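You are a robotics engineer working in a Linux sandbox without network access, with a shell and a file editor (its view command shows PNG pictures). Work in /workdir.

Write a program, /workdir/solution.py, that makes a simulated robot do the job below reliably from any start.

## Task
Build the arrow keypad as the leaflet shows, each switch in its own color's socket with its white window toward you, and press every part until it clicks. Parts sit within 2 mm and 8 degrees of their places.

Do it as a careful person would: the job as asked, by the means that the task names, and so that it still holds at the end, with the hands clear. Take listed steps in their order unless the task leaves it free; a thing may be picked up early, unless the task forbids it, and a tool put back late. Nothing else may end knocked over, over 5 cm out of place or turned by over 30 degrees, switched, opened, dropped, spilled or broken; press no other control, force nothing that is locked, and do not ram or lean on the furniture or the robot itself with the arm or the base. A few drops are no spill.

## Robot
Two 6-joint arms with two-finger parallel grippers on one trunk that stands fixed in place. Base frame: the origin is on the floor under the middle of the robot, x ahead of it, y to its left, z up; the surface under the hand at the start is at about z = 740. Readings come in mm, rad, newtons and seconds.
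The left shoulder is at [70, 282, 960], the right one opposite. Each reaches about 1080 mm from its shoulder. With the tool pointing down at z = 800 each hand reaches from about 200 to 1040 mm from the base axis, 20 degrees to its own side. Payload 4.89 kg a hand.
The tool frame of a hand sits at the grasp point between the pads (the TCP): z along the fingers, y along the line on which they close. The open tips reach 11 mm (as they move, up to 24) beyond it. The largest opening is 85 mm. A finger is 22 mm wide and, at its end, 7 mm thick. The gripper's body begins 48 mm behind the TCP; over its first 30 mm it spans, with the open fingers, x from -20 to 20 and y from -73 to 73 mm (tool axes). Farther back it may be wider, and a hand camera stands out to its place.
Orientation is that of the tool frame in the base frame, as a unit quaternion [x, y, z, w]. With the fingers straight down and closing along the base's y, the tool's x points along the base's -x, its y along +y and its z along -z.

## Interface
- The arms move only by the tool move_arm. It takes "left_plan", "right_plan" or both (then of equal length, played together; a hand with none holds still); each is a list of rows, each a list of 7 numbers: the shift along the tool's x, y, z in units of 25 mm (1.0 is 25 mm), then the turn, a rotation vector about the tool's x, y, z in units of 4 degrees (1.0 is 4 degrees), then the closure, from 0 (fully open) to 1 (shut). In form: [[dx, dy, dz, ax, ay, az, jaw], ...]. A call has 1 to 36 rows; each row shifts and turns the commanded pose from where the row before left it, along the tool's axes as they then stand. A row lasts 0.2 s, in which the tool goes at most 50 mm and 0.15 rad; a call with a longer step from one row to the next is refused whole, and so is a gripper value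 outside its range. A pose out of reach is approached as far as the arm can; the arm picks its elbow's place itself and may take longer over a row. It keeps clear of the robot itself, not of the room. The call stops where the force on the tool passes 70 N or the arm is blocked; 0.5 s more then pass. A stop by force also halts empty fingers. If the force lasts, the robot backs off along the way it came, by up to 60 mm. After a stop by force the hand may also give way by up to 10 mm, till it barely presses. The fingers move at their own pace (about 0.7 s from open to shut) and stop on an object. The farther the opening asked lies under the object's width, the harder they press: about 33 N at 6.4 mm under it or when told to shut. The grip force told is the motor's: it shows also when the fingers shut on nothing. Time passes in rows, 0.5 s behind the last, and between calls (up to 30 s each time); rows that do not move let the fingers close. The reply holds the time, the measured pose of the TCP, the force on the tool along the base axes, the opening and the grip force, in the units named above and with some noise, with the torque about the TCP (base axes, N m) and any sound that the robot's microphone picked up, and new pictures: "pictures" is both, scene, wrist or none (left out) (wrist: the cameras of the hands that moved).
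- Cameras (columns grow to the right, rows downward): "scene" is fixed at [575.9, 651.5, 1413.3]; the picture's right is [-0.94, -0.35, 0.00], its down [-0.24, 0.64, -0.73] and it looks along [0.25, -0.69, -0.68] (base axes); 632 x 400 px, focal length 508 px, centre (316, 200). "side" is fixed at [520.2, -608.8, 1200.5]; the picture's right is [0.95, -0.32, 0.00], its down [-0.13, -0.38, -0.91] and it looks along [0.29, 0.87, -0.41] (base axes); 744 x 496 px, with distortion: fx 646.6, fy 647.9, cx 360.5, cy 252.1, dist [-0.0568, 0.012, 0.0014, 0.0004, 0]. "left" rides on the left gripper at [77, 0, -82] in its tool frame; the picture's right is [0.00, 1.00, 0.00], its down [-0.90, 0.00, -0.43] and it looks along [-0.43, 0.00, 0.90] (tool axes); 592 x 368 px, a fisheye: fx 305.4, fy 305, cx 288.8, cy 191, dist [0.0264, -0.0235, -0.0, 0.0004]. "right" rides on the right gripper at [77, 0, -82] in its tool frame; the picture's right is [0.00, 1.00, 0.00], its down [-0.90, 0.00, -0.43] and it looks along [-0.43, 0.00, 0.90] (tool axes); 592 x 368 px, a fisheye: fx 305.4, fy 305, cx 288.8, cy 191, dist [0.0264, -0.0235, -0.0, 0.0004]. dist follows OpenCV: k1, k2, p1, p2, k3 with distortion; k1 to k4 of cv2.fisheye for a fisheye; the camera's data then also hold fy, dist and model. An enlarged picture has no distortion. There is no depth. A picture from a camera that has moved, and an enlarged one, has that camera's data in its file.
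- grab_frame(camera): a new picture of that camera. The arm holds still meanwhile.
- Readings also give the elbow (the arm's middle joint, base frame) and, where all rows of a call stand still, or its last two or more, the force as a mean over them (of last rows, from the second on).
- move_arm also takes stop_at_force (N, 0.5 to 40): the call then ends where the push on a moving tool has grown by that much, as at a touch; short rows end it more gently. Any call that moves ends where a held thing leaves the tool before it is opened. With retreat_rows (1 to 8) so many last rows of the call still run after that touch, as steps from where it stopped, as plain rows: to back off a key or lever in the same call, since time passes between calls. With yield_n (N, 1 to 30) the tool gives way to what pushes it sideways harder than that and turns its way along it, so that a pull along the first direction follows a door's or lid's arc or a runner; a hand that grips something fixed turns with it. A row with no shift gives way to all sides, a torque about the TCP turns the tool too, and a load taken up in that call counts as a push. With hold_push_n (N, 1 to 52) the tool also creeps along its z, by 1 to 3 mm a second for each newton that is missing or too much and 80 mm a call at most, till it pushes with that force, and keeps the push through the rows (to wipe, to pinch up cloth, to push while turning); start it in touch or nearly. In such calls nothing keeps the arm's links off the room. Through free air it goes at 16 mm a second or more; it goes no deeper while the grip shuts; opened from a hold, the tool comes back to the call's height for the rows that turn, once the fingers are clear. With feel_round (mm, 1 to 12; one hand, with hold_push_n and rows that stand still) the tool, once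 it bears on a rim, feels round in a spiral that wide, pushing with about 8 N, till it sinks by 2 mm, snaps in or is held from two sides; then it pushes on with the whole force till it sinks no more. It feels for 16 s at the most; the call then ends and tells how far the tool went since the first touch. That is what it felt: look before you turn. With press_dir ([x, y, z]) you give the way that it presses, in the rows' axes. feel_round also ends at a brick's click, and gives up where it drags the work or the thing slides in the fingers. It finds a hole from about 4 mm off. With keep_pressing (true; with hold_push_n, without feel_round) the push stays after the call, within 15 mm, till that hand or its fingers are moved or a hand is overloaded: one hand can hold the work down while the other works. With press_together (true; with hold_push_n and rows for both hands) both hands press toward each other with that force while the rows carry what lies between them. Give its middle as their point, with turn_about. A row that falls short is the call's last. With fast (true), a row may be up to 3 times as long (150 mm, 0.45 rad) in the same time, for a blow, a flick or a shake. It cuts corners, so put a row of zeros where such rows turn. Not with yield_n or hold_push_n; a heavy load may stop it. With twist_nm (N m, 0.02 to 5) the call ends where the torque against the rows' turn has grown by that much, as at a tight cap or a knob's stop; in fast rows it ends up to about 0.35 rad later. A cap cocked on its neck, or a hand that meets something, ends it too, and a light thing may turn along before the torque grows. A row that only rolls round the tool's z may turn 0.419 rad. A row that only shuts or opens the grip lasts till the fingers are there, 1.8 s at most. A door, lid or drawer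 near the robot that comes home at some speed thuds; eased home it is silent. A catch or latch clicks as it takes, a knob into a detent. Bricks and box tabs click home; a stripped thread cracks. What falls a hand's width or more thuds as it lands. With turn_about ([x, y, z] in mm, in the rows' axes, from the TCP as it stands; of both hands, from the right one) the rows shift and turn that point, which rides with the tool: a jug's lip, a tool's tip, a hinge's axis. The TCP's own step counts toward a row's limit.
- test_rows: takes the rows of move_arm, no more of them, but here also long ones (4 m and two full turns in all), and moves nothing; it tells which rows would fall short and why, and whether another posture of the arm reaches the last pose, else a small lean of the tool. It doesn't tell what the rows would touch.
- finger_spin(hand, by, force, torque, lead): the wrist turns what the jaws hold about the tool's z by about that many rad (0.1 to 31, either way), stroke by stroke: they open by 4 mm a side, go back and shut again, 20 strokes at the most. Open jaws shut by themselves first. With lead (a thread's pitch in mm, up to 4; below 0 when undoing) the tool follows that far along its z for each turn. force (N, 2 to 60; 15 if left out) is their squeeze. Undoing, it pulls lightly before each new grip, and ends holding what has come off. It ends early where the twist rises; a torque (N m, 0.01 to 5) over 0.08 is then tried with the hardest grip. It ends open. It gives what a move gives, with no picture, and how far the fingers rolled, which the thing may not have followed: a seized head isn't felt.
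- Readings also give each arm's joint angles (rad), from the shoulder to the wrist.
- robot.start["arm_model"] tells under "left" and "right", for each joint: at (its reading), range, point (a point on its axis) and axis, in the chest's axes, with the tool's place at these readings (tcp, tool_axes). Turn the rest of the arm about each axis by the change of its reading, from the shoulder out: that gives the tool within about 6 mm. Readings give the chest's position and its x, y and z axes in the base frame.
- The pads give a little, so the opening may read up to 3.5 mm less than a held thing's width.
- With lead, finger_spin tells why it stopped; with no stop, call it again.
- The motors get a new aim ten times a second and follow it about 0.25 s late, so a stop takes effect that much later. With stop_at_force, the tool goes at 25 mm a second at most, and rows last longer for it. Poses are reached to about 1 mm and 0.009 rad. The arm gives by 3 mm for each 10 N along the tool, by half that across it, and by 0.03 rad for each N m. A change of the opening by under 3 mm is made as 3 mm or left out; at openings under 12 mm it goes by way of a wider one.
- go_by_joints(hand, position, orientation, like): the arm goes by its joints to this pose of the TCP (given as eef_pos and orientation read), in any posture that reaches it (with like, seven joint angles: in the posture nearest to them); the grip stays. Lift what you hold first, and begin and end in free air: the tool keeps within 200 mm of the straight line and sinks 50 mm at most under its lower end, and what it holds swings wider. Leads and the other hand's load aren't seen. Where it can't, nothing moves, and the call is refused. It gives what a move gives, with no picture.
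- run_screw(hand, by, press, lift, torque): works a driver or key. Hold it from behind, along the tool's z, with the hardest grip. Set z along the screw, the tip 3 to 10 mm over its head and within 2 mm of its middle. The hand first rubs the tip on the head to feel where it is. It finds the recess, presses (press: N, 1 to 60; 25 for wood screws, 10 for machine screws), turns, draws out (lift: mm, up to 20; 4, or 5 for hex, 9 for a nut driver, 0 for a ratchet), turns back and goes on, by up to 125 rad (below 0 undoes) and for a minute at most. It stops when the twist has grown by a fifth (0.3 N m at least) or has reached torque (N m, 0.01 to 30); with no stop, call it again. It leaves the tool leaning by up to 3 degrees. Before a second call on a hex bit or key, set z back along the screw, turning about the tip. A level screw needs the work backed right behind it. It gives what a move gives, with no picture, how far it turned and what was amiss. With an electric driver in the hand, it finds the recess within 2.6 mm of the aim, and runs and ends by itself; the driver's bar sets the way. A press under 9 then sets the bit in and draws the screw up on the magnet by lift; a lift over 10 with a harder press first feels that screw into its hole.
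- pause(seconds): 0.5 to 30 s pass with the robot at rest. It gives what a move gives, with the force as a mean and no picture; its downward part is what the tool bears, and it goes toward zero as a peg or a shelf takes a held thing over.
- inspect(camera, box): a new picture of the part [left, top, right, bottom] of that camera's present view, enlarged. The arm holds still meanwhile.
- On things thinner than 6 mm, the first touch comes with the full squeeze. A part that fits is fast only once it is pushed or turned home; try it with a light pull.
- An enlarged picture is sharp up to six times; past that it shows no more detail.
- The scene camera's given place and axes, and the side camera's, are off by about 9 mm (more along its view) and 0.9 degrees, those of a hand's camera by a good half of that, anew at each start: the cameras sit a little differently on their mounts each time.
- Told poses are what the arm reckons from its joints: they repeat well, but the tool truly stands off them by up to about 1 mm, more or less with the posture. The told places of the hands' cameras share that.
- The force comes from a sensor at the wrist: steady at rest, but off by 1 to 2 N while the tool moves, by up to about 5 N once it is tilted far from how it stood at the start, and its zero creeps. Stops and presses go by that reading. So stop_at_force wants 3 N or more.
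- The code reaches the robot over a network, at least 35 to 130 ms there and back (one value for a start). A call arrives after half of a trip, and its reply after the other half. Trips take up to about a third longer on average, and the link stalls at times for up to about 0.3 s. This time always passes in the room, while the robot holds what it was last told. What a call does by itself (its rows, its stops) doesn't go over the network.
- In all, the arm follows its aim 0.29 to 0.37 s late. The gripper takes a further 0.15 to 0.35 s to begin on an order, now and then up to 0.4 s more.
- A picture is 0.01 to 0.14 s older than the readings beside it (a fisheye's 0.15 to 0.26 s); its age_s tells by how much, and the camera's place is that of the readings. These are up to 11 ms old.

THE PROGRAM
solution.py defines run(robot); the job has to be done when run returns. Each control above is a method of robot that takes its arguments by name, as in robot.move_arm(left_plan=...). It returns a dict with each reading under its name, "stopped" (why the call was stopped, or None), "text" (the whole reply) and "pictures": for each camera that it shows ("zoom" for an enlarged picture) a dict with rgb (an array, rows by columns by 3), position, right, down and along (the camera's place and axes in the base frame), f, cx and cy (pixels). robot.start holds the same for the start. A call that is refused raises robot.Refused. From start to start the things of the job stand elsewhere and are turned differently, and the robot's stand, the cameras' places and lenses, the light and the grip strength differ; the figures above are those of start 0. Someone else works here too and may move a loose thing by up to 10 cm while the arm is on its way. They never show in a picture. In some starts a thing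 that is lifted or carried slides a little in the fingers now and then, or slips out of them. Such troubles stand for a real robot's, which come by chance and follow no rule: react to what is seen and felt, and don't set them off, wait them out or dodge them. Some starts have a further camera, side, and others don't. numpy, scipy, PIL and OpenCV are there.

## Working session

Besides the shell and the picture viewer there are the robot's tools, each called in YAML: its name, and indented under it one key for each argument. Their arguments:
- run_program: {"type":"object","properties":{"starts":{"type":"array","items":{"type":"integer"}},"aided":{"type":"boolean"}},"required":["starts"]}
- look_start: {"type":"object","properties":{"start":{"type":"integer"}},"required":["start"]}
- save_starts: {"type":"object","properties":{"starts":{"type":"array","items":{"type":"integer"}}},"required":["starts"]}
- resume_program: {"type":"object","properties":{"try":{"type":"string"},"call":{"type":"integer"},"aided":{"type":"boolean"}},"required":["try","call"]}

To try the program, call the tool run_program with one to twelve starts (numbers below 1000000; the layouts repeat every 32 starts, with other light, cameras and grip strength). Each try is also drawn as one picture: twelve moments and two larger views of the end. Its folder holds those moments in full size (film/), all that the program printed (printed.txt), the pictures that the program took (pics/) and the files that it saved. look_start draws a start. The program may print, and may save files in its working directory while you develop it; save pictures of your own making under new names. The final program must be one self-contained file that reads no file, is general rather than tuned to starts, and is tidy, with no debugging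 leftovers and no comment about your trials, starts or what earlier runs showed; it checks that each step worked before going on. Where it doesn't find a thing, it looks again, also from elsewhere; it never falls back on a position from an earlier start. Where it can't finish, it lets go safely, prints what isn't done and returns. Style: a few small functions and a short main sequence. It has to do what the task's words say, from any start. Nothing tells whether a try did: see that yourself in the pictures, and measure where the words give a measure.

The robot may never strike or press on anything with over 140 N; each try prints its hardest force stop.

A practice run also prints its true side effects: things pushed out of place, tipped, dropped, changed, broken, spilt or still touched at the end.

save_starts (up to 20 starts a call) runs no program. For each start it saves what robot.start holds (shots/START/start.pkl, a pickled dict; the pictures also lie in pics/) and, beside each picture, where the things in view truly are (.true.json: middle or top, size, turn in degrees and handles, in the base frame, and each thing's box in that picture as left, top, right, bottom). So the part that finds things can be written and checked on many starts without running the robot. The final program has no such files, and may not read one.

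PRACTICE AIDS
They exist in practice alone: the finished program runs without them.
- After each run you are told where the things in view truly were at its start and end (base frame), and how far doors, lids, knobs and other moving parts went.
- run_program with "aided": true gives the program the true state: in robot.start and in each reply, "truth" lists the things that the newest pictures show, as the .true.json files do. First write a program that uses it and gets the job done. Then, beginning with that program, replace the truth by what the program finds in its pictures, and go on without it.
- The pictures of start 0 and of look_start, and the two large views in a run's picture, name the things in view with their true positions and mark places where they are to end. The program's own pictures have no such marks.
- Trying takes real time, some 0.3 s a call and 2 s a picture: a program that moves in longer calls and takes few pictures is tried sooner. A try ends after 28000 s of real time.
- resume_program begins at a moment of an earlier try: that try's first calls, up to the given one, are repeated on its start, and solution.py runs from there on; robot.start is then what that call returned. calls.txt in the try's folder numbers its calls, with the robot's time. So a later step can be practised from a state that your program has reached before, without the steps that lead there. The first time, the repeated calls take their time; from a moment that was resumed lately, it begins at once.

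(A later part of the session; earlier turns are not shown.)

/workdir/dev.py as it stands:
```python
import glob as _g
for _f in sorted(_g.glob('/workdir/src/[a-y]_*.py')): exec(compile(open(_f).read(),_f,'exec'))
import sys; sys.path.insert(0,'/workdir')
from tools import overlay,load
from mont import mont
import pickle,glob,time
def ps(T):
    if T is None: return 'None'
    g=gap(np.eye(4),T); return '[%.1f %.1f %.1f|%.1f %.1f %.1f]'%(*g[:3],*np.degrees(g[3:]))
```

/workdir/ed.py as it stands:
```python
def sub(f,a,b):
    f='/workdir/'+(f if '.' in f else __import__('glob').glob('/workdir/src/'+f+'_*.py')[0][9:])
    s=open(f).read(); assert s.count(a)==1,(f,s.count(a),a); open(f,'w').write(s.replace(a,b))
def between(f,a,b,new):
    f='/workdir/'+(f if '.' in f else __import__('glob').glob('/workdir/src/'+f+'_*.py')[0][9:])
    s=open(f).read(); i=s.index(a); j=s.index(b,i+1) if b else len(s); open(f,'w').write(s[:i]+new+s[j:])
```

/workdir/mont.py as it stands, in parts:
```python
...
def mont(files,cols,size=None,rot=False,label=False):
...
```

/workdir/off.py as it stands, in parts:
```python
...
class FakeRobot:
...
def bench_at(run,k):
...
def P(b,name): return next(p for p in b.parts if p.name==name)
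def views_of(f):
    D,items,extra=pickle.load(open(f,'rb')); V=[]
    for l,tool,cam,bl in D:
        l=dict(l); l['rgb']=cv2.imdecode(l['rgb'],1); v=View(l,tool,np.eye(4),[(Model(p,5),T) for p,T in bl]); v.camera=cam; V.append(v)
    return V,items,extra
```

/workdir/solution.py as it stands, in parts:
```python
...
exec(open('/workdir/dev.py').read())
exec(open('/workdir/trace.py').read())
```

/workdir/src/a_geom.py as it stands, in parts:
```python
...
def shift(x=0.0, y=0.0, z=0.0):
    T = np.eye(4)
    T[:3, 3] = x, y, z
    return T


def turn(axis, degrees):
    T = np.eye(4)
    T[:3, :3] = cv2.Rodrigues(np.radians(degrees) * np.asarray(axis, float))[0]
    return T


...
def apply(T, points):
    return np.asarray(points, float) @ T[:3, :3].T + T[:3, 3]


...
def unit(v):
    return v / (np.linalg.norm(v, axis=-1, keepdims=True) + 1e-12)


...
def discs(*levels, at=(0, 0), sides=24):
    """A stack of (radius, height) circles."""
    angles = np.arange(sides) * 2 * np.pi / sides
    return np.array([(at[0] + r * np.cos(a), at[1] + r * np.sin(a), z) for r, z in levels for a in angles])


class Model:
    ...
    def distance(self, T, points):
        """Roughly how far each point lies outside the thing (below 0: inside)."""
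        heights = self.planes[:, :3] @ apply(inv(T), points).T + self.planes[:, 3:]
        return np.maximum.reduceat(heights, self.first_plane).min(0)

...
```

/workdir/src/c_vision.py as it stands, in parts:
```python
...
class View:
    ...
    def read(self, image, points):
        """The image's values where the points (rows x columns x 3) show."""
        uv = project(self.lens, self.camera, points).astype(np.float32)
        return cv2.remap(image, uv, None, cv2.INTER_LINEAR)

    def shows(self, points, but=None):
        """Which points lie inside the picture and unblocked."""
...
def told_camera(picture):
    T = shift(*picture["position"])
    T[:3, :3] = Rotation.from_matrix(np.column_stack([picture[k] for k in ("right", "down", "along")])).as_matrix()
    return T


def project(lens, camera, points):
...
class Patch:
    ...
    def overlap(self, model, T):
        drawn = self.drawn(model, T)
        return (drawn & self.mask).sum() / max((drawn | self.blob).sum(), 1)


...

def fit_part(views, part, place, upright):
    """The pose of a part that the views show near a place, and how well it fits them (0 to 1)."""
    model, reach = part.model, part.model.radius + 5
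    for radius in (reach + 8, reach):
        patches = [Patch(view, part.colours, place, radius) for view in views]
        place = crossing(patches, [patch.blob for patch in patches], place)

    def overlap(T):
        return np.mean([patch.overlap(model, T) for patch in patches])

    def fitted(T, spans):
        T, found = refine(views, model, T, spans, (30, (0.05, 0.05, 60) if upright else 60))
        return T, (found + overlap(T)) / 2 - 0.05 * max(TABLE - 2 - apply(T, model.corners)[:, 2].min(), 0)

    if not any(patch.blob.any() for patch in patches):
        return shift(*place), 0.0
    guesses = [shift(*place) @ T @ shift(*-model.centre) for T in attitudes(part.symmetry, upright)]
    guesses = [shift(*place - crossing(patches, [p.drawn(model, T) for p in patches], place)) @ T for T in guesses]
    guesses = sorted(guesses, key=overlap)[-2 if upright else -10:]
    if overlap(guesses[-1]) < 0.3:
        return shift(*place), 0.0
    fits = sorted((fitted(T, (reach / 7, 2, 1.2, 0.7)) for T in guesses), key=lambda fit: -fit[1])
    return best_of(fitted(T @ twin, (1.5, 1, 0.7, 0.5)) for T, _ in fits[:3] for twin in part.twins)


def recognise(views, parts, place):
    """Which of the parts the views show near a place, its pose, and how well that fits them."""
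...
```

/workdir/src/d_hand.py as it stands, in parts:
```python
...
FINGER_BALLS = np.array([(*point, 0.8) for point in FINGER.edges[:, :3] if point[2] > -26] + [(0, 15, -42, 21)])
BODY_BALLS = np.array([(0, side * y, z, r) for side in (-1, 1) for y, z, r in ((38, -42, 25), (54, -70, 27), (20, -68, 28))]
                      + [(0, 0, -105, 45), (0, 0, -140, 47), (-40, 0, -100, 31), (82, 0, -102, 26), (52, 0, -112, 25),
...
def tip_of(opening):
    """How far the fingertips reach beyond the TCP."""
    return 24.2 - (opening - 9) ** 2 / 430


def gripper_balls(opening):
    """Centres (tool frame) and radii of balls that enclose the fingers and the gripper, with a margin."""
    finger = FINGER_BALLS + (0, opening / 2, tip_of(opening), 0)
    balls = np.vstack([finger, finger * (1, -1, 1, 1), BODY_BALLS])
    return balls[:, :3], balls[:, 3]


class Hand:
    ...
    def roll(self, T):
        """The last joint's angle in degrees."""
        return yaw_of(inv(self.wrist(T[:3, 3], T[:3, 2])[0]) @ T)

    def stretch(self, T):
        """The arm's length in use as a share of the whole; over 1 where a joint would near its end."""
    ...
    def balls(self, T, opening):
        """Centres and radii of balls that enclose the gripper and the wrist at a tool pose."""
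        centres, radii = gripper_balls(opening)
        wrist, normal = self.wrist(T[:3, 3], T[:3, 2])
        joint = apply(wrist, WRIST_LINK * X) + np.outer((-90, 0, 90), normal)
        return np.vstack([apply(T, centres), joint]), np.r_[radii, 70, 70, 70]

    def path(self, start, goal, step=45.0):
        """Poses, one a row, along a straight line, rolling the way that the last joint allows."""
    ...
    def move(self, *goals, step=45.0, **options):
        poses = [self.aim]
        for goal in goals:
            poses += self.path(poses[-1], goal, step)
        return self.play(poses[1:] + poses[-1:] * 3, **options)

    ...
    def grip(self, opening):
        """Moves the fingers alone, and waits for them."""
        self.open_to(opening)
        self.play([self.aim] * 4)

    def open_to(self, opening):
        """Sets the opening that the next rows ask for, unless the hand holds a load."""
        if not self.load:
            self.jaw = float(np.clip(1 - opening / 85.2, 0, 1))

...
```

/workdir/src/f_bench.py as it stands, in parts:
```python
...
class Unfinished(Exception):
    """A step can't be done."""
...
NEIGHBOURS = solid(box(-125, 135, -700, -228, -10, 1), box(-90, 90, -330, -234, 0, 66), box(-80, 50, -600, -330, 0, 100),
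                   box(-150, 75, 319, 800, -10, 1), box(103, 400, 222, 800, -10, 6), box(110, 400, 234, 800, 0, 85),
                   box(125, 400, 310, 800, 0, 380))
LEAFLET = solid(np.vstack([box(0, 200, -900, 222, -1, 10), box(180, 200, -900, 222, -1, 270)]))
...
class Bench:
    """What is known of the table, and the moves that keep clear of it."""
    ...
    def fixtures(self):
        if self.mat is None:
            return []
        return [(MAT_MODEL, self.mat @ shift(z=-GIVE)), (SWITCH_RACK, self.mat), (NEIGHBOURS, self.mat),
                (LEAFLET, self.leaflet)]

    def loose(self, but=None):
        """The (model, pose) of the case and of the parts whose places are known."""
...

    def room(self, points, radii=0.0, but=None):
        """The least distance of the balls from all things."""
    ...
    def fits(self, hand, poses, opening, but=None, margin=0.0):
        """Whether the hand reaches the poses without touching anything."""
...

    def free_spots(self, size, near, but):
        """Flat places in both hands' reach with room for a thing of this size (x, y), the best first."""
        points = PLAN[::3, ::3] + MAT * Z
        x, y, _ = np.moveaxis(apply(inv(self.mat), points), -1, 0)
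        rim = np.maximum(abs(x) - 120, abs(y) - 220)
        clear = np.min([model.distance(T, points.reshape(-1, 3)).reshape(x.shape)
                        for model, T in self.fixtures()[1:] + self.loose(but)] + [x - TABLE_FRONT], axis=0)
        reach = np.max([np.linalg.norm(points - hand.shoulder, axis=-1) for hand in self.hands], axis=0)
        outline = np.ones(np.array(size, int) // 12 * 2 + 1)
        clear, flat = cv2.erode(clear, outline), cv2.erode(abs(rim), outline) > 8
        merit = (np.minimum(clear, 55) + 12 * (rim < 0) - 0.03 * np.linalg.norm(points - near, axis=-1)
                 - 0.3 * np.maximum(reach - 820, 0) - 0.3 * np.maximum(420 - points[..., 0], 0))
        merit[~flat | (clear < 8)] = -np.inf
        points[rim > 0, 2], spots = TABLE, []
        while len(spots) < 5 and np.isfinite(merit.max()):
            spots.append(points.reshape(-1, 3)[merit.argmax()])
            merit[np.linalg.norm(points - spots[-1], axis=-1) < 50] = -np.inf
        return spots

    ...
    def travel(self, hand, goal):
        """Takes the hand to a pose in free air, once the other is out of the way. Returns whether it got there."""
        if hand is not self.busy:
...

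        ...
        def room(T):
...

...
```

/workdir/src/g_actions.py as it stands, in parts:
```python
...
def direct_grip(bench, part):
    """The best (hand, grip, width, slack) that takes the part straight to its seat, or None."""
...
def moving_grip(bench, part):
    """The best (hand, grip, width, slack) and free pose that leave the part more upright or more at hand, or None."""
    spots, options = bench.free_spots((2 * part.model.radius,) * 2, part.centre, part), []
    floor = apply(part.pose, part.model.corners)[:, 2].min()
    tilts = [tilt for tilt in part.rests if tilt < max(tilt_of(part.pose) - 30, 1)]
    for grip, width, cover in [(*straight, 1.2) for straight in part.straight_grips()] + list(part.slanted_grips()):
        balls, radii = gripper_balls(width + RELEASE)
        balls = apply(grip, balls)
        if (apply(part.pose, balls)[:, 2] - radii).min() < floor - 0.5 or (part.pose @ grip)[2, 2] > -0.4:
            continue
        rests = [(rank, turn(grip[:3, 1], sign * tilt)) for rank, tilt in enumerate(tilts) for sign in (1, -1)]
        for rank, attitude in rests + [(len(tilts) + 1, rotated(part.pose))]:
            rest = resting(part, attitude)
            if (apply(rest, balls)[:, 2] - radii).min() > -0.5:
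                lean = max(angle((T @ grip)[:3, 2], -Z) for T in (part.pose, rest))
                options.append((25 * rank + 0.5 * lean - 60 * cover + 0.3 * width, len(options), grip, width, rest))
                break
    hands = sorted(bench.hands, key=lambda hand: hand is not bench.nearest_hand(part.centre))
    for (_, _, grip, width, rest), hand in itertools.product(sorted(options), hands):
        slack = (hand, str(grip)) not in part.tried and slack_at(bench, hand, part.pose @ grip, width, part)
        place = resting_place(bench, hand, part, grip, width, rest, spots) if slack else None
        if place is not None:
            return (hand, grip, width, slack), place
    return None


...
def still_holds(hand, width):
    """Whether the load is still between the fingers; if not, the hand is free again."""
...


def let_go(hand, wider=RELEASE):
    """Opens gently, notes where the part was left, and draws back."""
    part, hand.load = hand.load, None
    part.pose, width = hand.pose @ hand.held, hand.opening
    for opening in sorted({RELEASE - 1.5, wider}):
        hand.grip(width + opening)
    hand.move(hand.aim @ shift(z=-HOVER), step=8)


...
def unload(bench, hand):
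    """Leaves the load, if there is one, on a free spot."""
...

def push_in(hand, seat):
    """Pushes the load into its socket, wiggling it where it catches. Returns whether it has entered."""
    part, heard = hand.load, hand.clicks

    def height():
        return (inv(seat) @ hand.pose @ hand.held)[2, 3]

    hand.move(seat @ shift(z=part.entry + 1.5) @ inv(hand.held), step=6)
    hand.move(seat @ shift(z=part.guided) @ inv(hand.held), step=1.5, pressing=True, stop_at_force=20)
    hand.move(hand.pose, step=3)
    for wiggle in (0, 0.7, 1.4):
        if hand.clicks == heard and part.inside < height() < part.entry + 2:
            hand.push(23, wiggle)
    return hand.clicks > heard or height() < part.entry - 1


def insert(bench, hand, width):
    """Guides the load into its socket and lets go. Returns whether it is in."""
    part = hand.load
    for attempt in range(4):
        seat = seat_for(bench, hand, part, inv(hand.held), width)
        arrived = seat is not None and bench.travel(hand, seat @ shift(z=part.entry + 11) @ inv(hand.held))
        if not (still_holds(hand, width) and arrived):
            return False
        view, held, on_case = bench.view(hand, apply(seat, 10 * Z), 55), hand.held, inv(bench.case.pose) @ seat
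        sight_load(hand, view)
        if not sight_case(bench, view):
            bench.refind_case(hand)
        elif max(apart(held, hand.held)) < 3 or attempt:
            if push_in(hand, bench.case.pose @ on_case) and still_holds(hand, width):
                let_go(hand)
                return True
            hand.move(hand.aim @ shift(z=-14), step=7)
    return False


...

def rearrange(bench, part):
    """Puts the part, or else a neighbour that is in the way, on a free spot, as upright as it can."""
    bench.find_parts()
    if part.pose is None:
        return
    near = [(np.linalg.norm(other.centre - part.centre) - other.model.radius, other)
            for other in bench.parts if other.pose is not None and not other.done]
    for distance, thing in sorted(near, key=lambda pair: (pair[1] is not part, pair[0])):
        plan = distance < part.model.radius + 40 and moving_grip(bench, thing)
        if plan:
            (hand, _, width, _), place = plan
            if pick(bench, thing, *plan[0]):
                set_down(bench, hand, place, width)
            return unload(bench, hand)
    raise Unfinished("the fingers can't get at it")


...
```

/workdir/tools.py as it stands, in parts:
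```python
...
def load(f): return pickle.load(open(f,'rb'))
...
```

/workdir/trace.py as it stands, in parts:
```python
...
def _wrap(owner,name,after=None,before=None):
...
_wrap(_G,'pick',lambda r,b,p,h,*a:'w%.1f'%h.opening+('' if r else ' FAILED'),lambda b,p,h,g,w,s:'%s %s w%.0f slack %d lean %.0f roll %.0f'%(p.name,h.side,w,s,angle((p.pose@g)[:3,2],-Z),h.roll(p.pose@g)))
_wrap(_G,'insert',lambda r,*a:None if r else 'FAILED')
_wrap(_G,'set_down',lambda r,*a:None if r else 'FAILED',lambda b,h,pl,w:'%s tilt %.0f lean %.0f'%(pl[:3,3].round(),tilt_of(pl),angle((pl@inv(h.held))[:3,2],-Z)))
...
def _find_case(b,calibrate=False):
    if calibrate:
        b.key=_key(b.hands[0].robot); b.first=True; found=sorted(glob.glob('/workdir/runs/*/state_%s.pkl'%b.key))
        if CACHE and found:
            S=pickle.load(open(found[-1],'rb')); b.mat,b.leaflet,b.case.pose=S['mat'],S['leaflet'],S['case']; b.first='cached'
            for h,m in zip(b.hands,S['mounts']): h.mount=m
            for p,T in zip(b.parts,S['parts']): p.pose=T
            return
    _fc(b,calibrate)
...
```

```bash
cd /workdir; cat > /tmp/e.py <<'EOF'
import sys; sys.path.insert(0,'/workdir')
from ed import *
sub('c','''def fit_part(''','''def bore_below(views, T, top):
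    """From -1 to 1: whether the views show a knob's dark bore at its bottom and a plain face at its top."""
    votes = 0
    for view, (z, sign) in itertools.product(views, ((0, -1), (top, 1))):
        middle, ring = (apply(T, discs((radius, z))) for radius in (1.3, 6))
        if sign * unit(view.eye - ring[0]) @ T[:3, 2] > 0.15 and view.shows(ring).all():
            darker = view.read(view.tones, ring[None]).mean() - view.read(view.tones, middle[None]).mean()
            votes += sign * np.clip(5 * (0.33 - darker), -1, 1)
    return np.clip(votes, -1, 1)


def fit_part(''')
sub('c','''        return T, (found + overlap(T)) / 2 - 0.05 * max(TABLE - 2 - apply(T, model.corners)[:, 2].min(), 0)''',
'''        sunk = max(TABLE - 2 - apply(T, model.corners)[:, 2].min(), 0)
        flipped = part.round and 1 - bore_below(views, T, part.top)
        return T, (found + overlap(T)) / 2 - 0.05 * sunk - 0.03 * flipped''')
sub('f','''for model, T in self.fixtures()[1:] + self.loose(but)] + [x - TABLE_FRONT], axis=0)''','''for model, T in self.fixtures()[1:] + self.loose(but)]
                       + [x - TABLE_FRONT, np.where(rim > 0, rim, np.inf)], axis=0)''')
sub('g','''part.centre, part), []
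''','''part.centre, part), []
    spots = np.roll(spots, -(len(part.tried) // 4), axis=0)
''')
sub('g','''def rearrange(bench, part):
    """Puts the part, or else a neighbour that is in the way, on a free spot, as upright as it can."""''','''def stroke(bench, part, start, way):
    """Sweeps the closed fingertips from a point along a level way, if a hand fits. Returns whether it did."""
    heading = np.degrees(np.arctan2(way[1], way[0]))
    leans = [np.eye(4), turn(Y, -20), turn(X, 20), turn(X, -20)]
    for lean, spin, hand in itertools.product(leans, (90, 270, 0, 180), bench.hands):
        tool = shift(*start) @ lean @ turn(Z, heading + spin) @ shift(z=tip_of(0)) @ DOWN
        if (bench.fits(hand, [shift(z=z) @ tool for z in (0, 10, HOVER)], 0)
                and bench.fits(hand, [shift(*share * way) @ tool for share in np.linspace(0, 1, 6)], 0, part)):
            hand.open_to(0)
            if bench.travel(hand, shift(z=HOVER) @ tool):
                if hand.move(tool, step=8, stop_at_force=6):
                    hand.move(shift(*way) @ tool, step=5, stop_at_force=10)
                part.pose = shift(*(hand.pose - tool)[:2, 3]) @ part.pose
                hand.move(shift(z=HOVER) @ hand.aim, step=15)
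                return True
    return False


def shove(bench, part):
    """Slides the part out of a tight corner to where the fingers can get at it."""
    pose, centre, outline = part.pose, part.centre, apply(part.pose, part.model.edges[::4, :3])
    outline[:, 2] = np.maximum(outline[:, 2], outline[:, 2].min() + 3)
    for length, heading in itertools.product((45, 75), range(0, 360, 30)):
        along = apply(turn(Z, heading), X)
        if all(bench.room(outline + step * along, but=part) > -1 for step in range(10, length, 10)):
            part.pose = shift(*(length - 10) * along) @ pose
            helps = direct_grip(bench, part) or moving_grip(bench, part)
            part.pose = pose
            behind = centre + (((outline - centre) @ along).min() - 17) * along
            if helps and stroke(bench, part, (*behind[:2], outline[:, 2].min()), length * along):
                return
    raise Unfinished("the fingers can't get at it")


def rearrange(bench, part):
    """Puts the part, or else a neighbour that is in the way, on a free spot, as upright as it can."""''')
sub('g','''            return unload(bench, hand)
    raise Unfinished("the fingers can't get at it")''','''            return unload(bench, hand)
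    shove(bench, part)''')
sub('g','''            if push_in(hand, bench.case.pose @ on_case) and still_holds(hand, width):
                let_go(hand)''','''            if push_in(hand, bench.case.pose @ on_case):
                let_go(hand)''')
sub('g','''    part.pose, width = hand.pose @ hand.held, hand.opening
    for opening in sorted({RELEASE - 1.5, wider}):
        hand.grip(width + opening)''','''    part.pose, width = hand.pose @ hand.held, hand.opening
    for opening in sorted({RELEASE - 1.5, wider}):
        hand.grip(width + opening)''')
sub('trace.py',"_wrap(_G,'insert'","_wrap(_G,'shove',None,lambda b,p:p.name)\n_wrap(_G,'insert'")
EOF
python3 /tmp/e.py; awk '/==== controller/{p=1} /==== blue switch/{p=0} p' runs/018_start4/log.txt | cut -c1-150 | head -14
```

```text
 321 mount ==== controller
 321  pick controller right w21 slack 18 lean 0 roll 63
 325   refine -> pick found 0.93 d[0.6 -0.3 0.2|0.3 0.4 0.1] k033
 329  pick -> w20.7
 334  refine -> sight_load found 0.79 d[0.1 0.2 -0.2|-0.7 -0.1 -0.3] k034
 334  refine -> sight_case found 0.63 d[-0.1 -0.3 0.3|-0.1 -0.0 0.2] k035
 338  play -> push_in r [True, 20] w20.7 F[0 0 3] rel [0.1 0.6 6.0|0.2 -0.1 0.1]  
 343  play -> push_in r [23] w10.0 F[ -5 -14  23] rel [3.2 1.2 1.1|0.2 -0.1 -0.1]  heard: snap
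 343  still_holds -> LOST w10.0
 344  play -> insert r [] w0.0 F[0 1 1] at [538.  88. 796.] miss 13.8 STOP: 2 : the held thing left 
 344  play -> travel r [] w0.0 F[1 0 0] at [538.  87. 828.] miss 17.0 STOP: 3 : the held thing left 
 344  lift_over -> FAILED right [537.2 89.3 811.5|0.3 -179.8 -0.9]
 344  still_holds -> LOST w0.0
 344  insert -> FAILED
```

```bash
cd /workdir; cat > /tmp/e.py <<'EOF'
import sys; sys.path.insert(0,'/workdir')
from ed import *
sub('g','def push_in(hand, seat):','def push_in(hand, seat, width):')
sub('g','if hand.clicks == heard and part.inside < height() < part.entry + 2:','if hand.clicks == heard and still_holds(hand, width) and part.inside < height() < part.entry + 2:')
sub('g','return hand.clicks > heard or height() < part.entry - 1','return hand.clicks > heard or (still_holds(hand, width) and height() < part.entry - 1)')
sub('g','push_in(hand, bench.case.pose @ on_case):','push_in(hand, bench.case.pose @ on_case, width):')
EOF
python3 /tmp/e.py; cat > t1.py <<'EOF'
exec(open('off.py').read())
b=bench_at('runs/018_start2',57); p=P(b,'green keycap')
for q in b.parts:
    if q is not p and 'knob' not in q.name: q.pose=None
b.travel=lambda h,g:(print('travel',h.side,ps(g)),True)[1]
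for h in b.hands: h.move=lambda g,**k:(print('move',ps(g)),True)[1]
t=time.time(); shove(b,p); print(time.time()-t)
for f in ('runs/018_start0/k018_rec_back_knob.pkl','runs/018_start0/k091_rec_back_knob.pkl','runs/018_start0/k109_rec_back_knob.pkl'):
    V,items,extra=views_of(f); (q,T),s=recognise(V,b.parts[-1:],extra[0]); print(round(s,2),T[:3,2].round(2),items[0][1][:3,2].round(2))
EOF
python3 t1.py; rm -rf runs/018*/pics
```

```text
Traceback (most recent call last):
  File "/workdir/t1.py", line 7, in <module>
    t=time.time(); shove(b,p); print(time.time()-t)
                   ~~~~~^^^^^
  File "/workdir/src/g_actions.py", line 294, in shove
    raise Unfinished("the fingers can't get at it")
Unfinished: the fingers can't get at it
```

```bash
cd /workdir; cat > t2.py <<'EOF'
exec(open('off.py').read())
b=bench_at('runs/018_start2',57); p=P(b,'green keycap')
for q in b.parts:
    if q is not p and 'knob' not in q.name: q.pose=None
pose, centre, outline = p.pose, p.centre, apply(p.pose, p.model.edges[::4, :3])
outline[:, 2] = np.maximum(outline[:, 2], outline[:, 2].min() + 3)
print(apply(inv(b.mat),outline).min(0),apply(inv(b.mat),outline).max(0),ps(inv(b.mat)@b.leaflet))
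for length, heading in itertools.product((45, 75), range(210, 360, 30)):
    along = apply(turn(Z, heading), X)
    r=[round(b.room(outline + step * along, but=p),1) for step in range(10, length, 10)]
    p.pose = shift(*(length - 10) * along) @ pose; t=time.time()
    helps = min(r)>-1 and bool(moving_grip(b, p)); p.pose=pose
    print(length,heading,min(r),helps,round(time.time()-t,1))
along=-Y; behind = centre + (((outline - centre) @ along).min() - 17) * along; start=(*behind[:2], outline[:, 2].min()); print(apply(inv(b.mat),start))
h=b.hands[0]
for ln,lean in enumerate([np.eye(4), turn(Y, -20), turn(X, 20), turn(X, -20)]):
  for spin in (90,270,0,180):
    T=shift(*start) @ lean @ turn(Z, 270 + spin) @ shift(z=tip_of(0)) @ DOWN
    pts,r=h.balls(T,0); print(ln,spin,round(h.stretch(T),2),[round((m.distance(M,pts)-r).min(),1) for m,M in b.fixtures()])
EOF
python3 t2.py | sed 's/np.float64//g'
```

```text
[125.68212587 174.96808417  -6.79528227] [143.38421016 193.74187018   8.64358609] [172.6 -2.3 -10.0|-0.0 0.0 2.9]
45 210 -5.2 False 0.0
45 240 -5.2 False 0.0
45 270 4.6 True 0.6
45 300 2.2 True 1.0
45 330 -10.5 False 0.0
75 210 -5.2 False 0.0
75 240 -5.2 False 0.0
75 270 4.6 True 0.4
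75 300 -9.9 False 0.0
75 330 -19.2 False 0.0
[135.12528276 210.73295197  -6.79531423]
0 90 0.93 [(2.3), (87.2), (-39.7), (14.5)]
0 270 2.0 [(2.3), (98.1), (-39.7), (-3.6)]
0 0 0.93 [(2.0), (88.1), (-8.7), (-0.6)]
0 180 0.93 [(2.0), (88.1), (-7.8), (-0.6)]
1 90 0.83 [(0.1), (51.6), (-27.6), (16.5)]
1 270 2.0 [(0.1), (59.1), (-27.6), (16.5)]
1 0 0.83 [(-1.9), (59.2), (-15.6), (16.7)]
1 180 0.83 [(-1.9), (59.2), (-15.6), (16.7)]
2 90 0.96 [(2.3), (79.6), (-14.9), (14.6)]
2 270 0.96 [(2.3), (98.1), (-14.9), (-6.1)]
2 0 0.96 [(0.6), (88.1), (1.5), (-1.9)]
2 180 0.96 [(0.6), (88.1), (1.5), (-1.9)]
3 90 0.9 [(2.3), (79.6), (-59.7), (14.2)]
3 270 2.0 [(2.3), (98.2), (-59.7), (5.4)]
3 0 0.9 [(0.6), (88.2), (-59.7), (-4.4)]
3 180 0.9 [(0.6), (88.2), (-59.7), (-4.4)]
```

```bash
cd /workdir; python3 - <<'EOF'
from ed import *
sub('g','''    leans = [np.eye(4), turn(Y, -20), turn(X, 20), turn(X, -20)]
''','''    leans = [np.eye(4)] + [turn(apply(turn(Z, side), X), lean) for lean in (18, 32) for side in range(0, 360, 45)]
''')
EOF
python3 t1.py
```

```text
Traceback (most recent call last):
  File "/workdir/t1.py", line 7, in <module>
    t=time.time(); shove(b,p); print(time.time()-t)
                   ~~~~~^^^^^
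  File "/workdir/src/g_actions.py", line 294, in shove
    raise Unfinished("the fingers can't get at it")
Unfinished: the fingers can't get at it
```

```bash
cd /workdir; cat > t2.py <<'EOF'
exec(open('off.py').read())
b=bench_at('runs/018_start2',57); p=P(b,'green keycap')
start=apply(b.mat,(135,210,-6.8)); h=b.hands[0]; R=[]
for lean in (18,25,32,40):
 for side in range(0,360,15):
  for spin in range(0,360,30):
    T=shift(*start) @ turn(apply(turn(Z, side), X), lean) @ turn(Z, 270 + spin) @ shift(z=tip_of(0)) @ DOWN
    if h.stretch(T)>1: continue
    pts,r=h.balls(T,0); d=[round(float((m.distance(M,pts)-r).min()),1) for m,M in b.fixtures()]
    d2=min(b.room(*h.balls(shift(z=z)@T,0),p) for z in (0,10,35)); d3=b.room(*h.balls(shift(y=-45)@T,0),p); d4=(p.model.distance(p.pose,pts)-r).min()
    R.append((round(min(d2,d3,d4),1),lean,side,spin,d,round(d3,1),round(d4,1)))
for r in sorted(R)[-8:]: print(*r)
EOF
python3 t2.py | sed 's/np.float64//g'
```

```text
-1.4 18 0 0 [0.8, 88.0, 2.0, -1.4] 0.5 -0.9
-1.4 18 0 180 [0.8, 88.0, 2.0, -1.4] 0.5 -0.9
-1.2 18 15 30 [1.3, 102.5, -1.2, -0.8] 1.1 -1.2
-1.2 18 15 210 [1.3, 102.5, -1.2, -0.8] 1.1 -1.2
-0.9 18 330 0 [-0.9, 74.1, 1.6, 10.6] -0.9 0.4
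-0.9 18 330 180 [-0.9, 74.1, 1.6, 10.6] -0.9 0.4
-0.1 18 345 0 [-0.1, 80.6, 1.9, 4.7] -0.1 0.1
-0.1 18 345 180 [-0.1, 80.6, 1.9, 4.7] -0.1 0.1
```

```bash
cd /workdir; cat > t2.py <<'EOF'
exec(open('off.py').read())
V,items,(mat,leaf,case)=views_of('runs/018_start2/k078_survey.pkl')
ims=[]
for v in (V[1],V[3],V[2]):
    im=cv2.resize(v.rgb[...,::-1].astype(np.uint8),None,fx=4,fy=4,interpolation=cv2.INTER_CUBIC)
    for B,col in ((box(110,200,234,310,0,85),(255,0,255)),(box(115,185,240,305,0,60),(0,255,255))):
        for i,j in itertools.combinations(range(8),2):
            if (B[i]!=B[j]).sum()==1:
                uv=(project(v.lens,v.camera,apply(mat,np.linspace(B[i],B[j],8)))+.5)*4-.5; cv2.polylines(im,[uv.astype(np.int32)],False,col,1)
    u,w=(project(v.lens,v.camera,apply(mat,(150,270,40)))*4).astype(int); print(u,w,apply(inv(mat),v.eye).round())
    ims.append(cv2.getRectSubPix(im,(500,560),(float(u),float(w))))
cv2.imwrite('v/a.png',mont(ims,3))
EOF
python3 t2.py
```

```text
1380 1042 [-111.  192.  365.]
2085 1000 [-113. -116.  366.]
1890 1348 [-333. -118.  367.]
```

View /workdir/v/a.png

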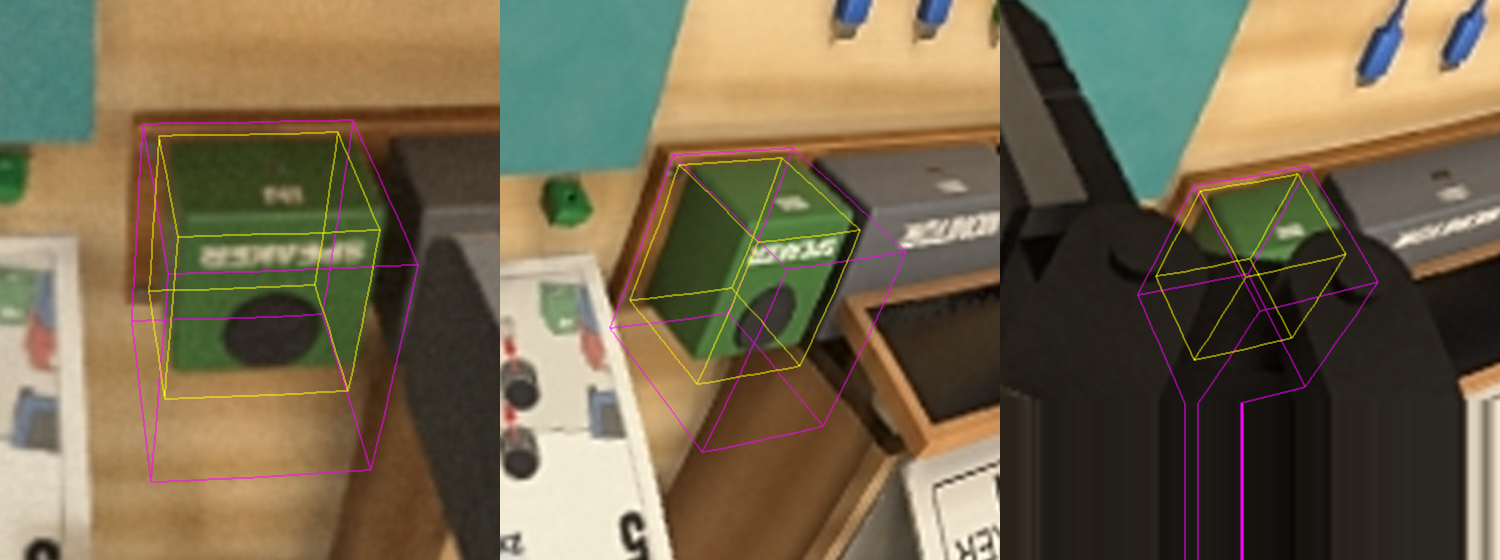

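```bash
cd /workdir; cat > t2.py <<'EOF'
exec(open('off.py').read())
import json
ims=[]
for n in range(32):
    S=pickle.load(open('shots/%d/start.pkl'%n,'rb')); 
    J=json.load(open('shots/%d/pics/000_scene.true.json'%n)); J=J if isinstance(J,list) else J.get('things',J)
    c=[t['centre'] for t in J if t['name']=='blue serial card']
    cam='side' if 'side' in S['pictures'] else None
    if not c or not cam: continue
    mat=np.array([c[0][0]+72,c[0][1]+272,750]); pic=S['pictures'][cam]
    u,w=project(pic,told_camera(pic),mat+(150,290,40))
    ims.append(cv2.getRectSubPix(np.ascontiguousarray(pic['rgb'][...,::-1]),(150,130),(float(u),float(w))))
cv2.imwrite('v/a.png',mont(ims,7,190))
EOF
python3 t2.py
```

```text
(no output)
```

View /workdir/v/a.png

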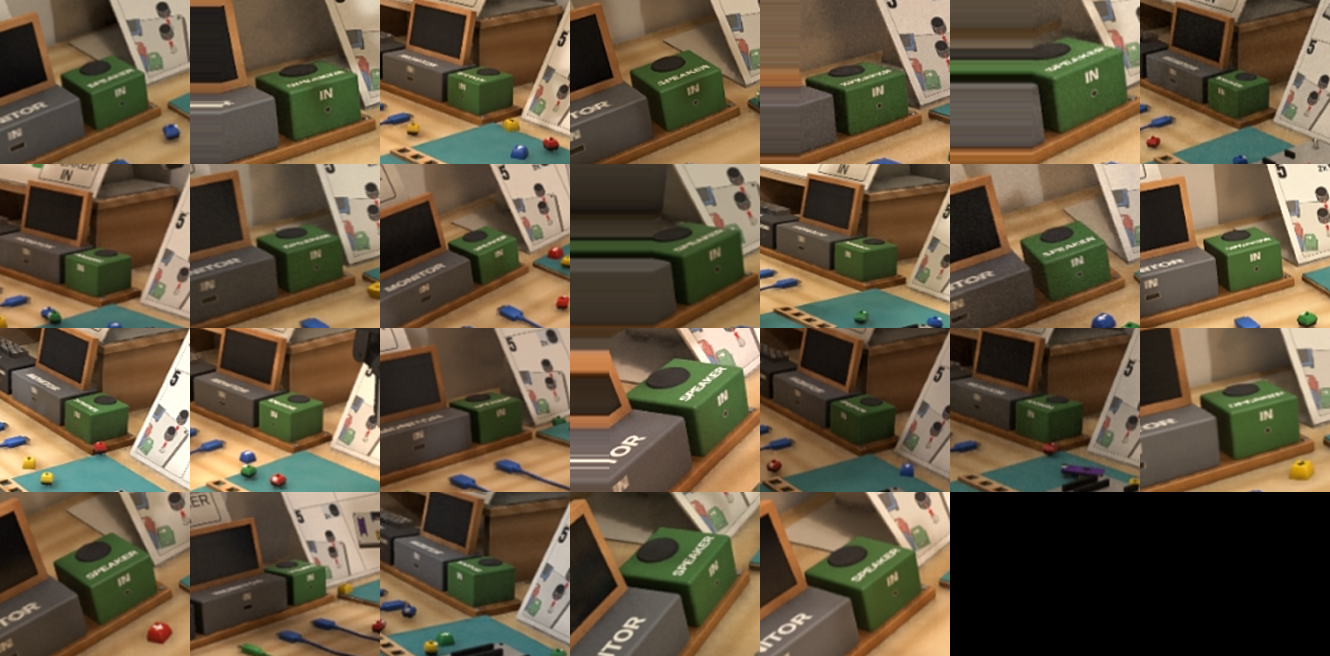

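```bash
cd /workdir; cat > t2.py <<'EOF'
exec(open('off.py').read())
V,items,(mat,leaf,case)=views_of('runs/018_start2/k078_survey.pkl')
BX=((box(112,200,238,500,0,56),(255,0,255)),(box(135,200,310,430,0,150),(0,255,255)),(box(195,330,285,700,0,400),(0,255,0)))
def draw(lens,cam,mat,f):
    im=cv2.resize(lens['rgb'][...,::-1].astype(np.uint8),None,fx=f,fy=f,interpolation=cv2.INTER_CUBIC)
    for B,col in BX:
        for i,j in itertools.combinations(range(8),2):
            if (B[i]!=B[j]).sum()==1:
                uv=(project(lens,cam,apply(mat,np.linspace(B[i],B[j],8)))+.5)*f-.5; cv2.polylines(im,[uv.astype(np.int32)],False,col,1)
    u,w=(project(lens,cam,apply(mat,(170,340,100)))*f); 
    return cv2.getRectSubPix(im,(460,460),(float(np.clip(u,230,im.shape[1]-230)),float(np.clip(w,230,im.shape[0]-230))))
ims=[draw(v.lens,v.camera,mat,2) for v in (V[1],V[3])]
import json
for n in range(32):
    S=pickle.load(open('shots/%d/start.pkl'%n,'rb')); 
    J=json.load(open('shots/%d/pics/000_scene.true.json'%n)); J=J if isinstance(J,list) else J.get('things',J)
    c=[t['centre'] for t in J if t['name']=='blue serial card']
    for cam in ('side','scene'):
      if c and cam in S['pictures'] and len(ims)<6:
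        m=shift(c[0][0]+72,c[0][1]+272,750); pic=S['pictures'][cam]
        uv=project(pic,told_camera(pic),apply(m,[(200,500,250),(112,238,0)]))
        if (uv>0).all() and (uv<pic['rgb'].shape[1::-1]).all(): ims.append(draw(pic,told_camera(pic),m,1.6))
cv2.imwrite('v/a.png',mont(ims,3,420))
EOF
python3 t2.py
```

```text
(no output)
```

View /workdir/v/a.png

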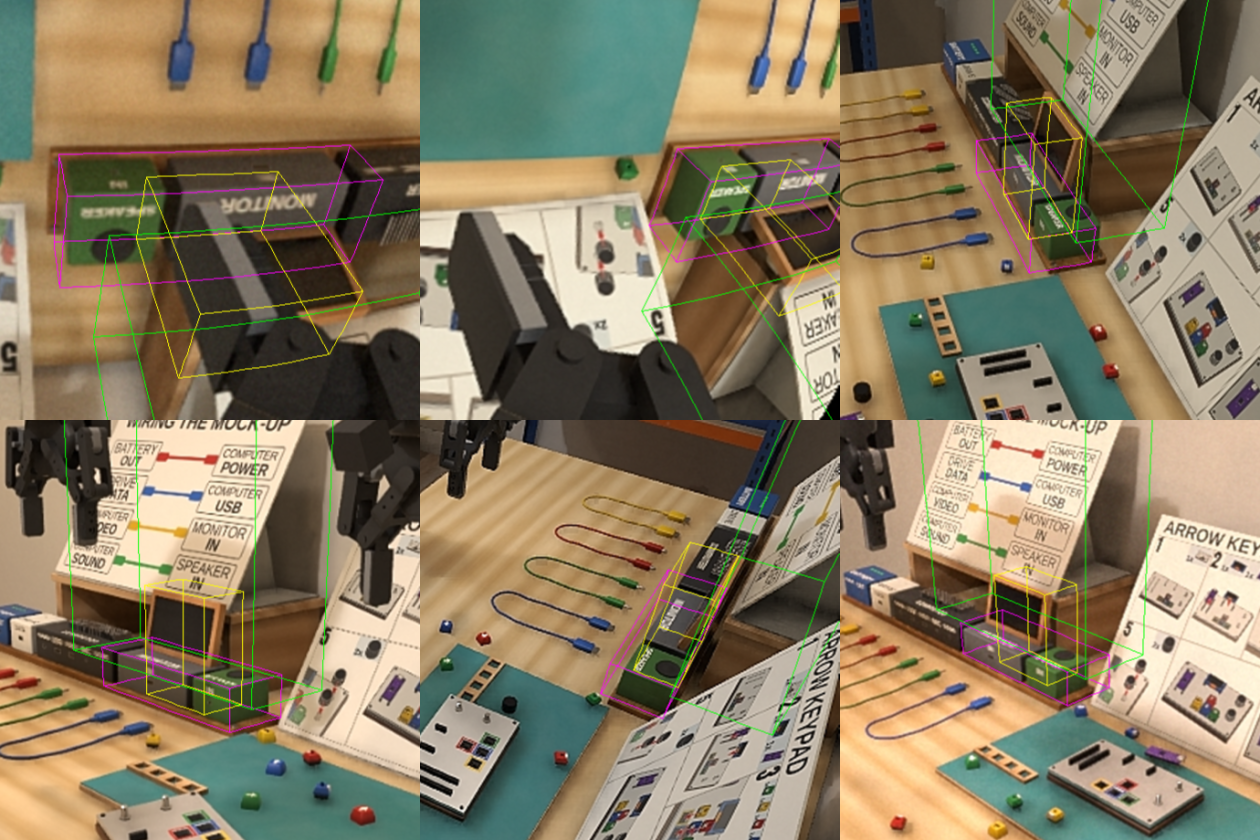

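```bash
cd /workdir; python3 - <<'EOF'
from ed import *
sub('f','''box(110, 400, 234, 800, 0, 85),
                   box(125, 400, 310, 800, 0, 380))''','''box(112, 400, 238, 800, 0, 56),
                   box(135, 400, 308, 800, 0, 152), box(185, 400, 330, 800, 0, 420))''')
sub('d','''((38, -42, 25), (54, -70, 27), (20, -68, 28))]''','''((30, -45, 25), (20, -68, 28))]''')
sub('d','''    finger = FINGER_BALLS + (0, opening / 2, tip_of(opening), 0)
''','''    knuckle = [(0, 44 + opening / 12, -68, 26), (0, 32 + opening / 6, -46, 25)]
    finger = np.vstack([FINGER_BALLS + (0, opening / 2, tip_of(opening), 0), knuckle])
''')
sub('d','''BODY_BALLS = np.array([(0, side * y, z, r) for side in (-1, 1) for y, z, r in ((30, -45, 25), (20, -68, 28))]
                      + [(0, 0, -105, 45), (0, 0, -140, 47), (-40, 0, -100, 31), (82, 0, -102, 26), (52, 0, -112, 25),
                         (0, 0, -190, 52), (0, 0, -TOOL_LENGTH, 68)])''','''BODY_BALLS = np.array([(0, 20, -68, 28), (0, -20, -68, 28), (0, 0, -105, 45), (0, 0, -140, 47), (-40, 0, -100, 31),
                       (82, 0, -102, 26), (52, 0, -112, 25), (0, 0, -190, 52), (0, 0, -TOOL_LENGTH, 68)])''')
EOF
cat > t2.py <<'EOF'
exec(open('off.py').read())
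import json
# overlay the gripper balls on a fixed camera's picture (open fingers) and on a film frame is not possible: use starts
ims=[]
for n in range(32):
    S=pickle.load(open('shots/%d/start.pkl'%n,'rb')); b=Bench(FakeRobot(n))
    for h in b.hands:
      for cam in ('side','scene'):
        if cam not in S['pictures'] or len(ims)>=4: continue
        pic=S['pictures'][cam]; C=told_camera(pic); T=h.pose
        uv=project(pic,C,apply(T,[(0,0,20),(0,0,-110),(0,80,-60),(0,-80,-60)]))
        if (uv>0).all() and (uv<pic['rgb'].shape[1::-1]).all() and abs(unit(T[:3,3]-C[:3,3])@T[:3,0])>.8:
            f=3; im=cv2.resize(pic['rgb'][...,::-1],None,fx=f,fy=f,interpolation=cv2.INTER_CUBIC)
            P_,r=gripper_balls(85); P_=apply(T,P_)
            for p,q in zip(P_,r):
                if q>2: cv2.circle(im,tuple(((project(pic,C,p)+.5)*f).astype(int).tolist()),int(f*q*pic['f']/np.linalg.norm(p-C[:3,3])),(0,255,255),1)
            u,w=project(pic,C,apply(T,(0,0,-50)))*f; ims.append(cv2.getRectSubPix(im,(560,560),(float(u),float(w))))
print(len(ims)); cv2.imwrite('v/a.png',mont(ims,4,330))
EOF
python3 t2.py; python3 t1.py
```

```text
4
travel left [890.2 185.5 801.0|-117.6 -117.6 -18.6]
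move [890.2 185.5 766.0|-117.6 -117.6 -18.6]
move [890.2 140.5 766.0|-117.6 -117.6 -18.6]
move [528.8 186.3 1130.5|0.0 180.0 0.0]
0.6182475090026855
0.91 [1.   0.05 0.01] [-1.   -0.05 -0.01]
0.95 [-0.  0. -1.] [ 0. -0.  1.]
0.99 [ 0. -0.  1.] [ 0. -0.  1.]
```

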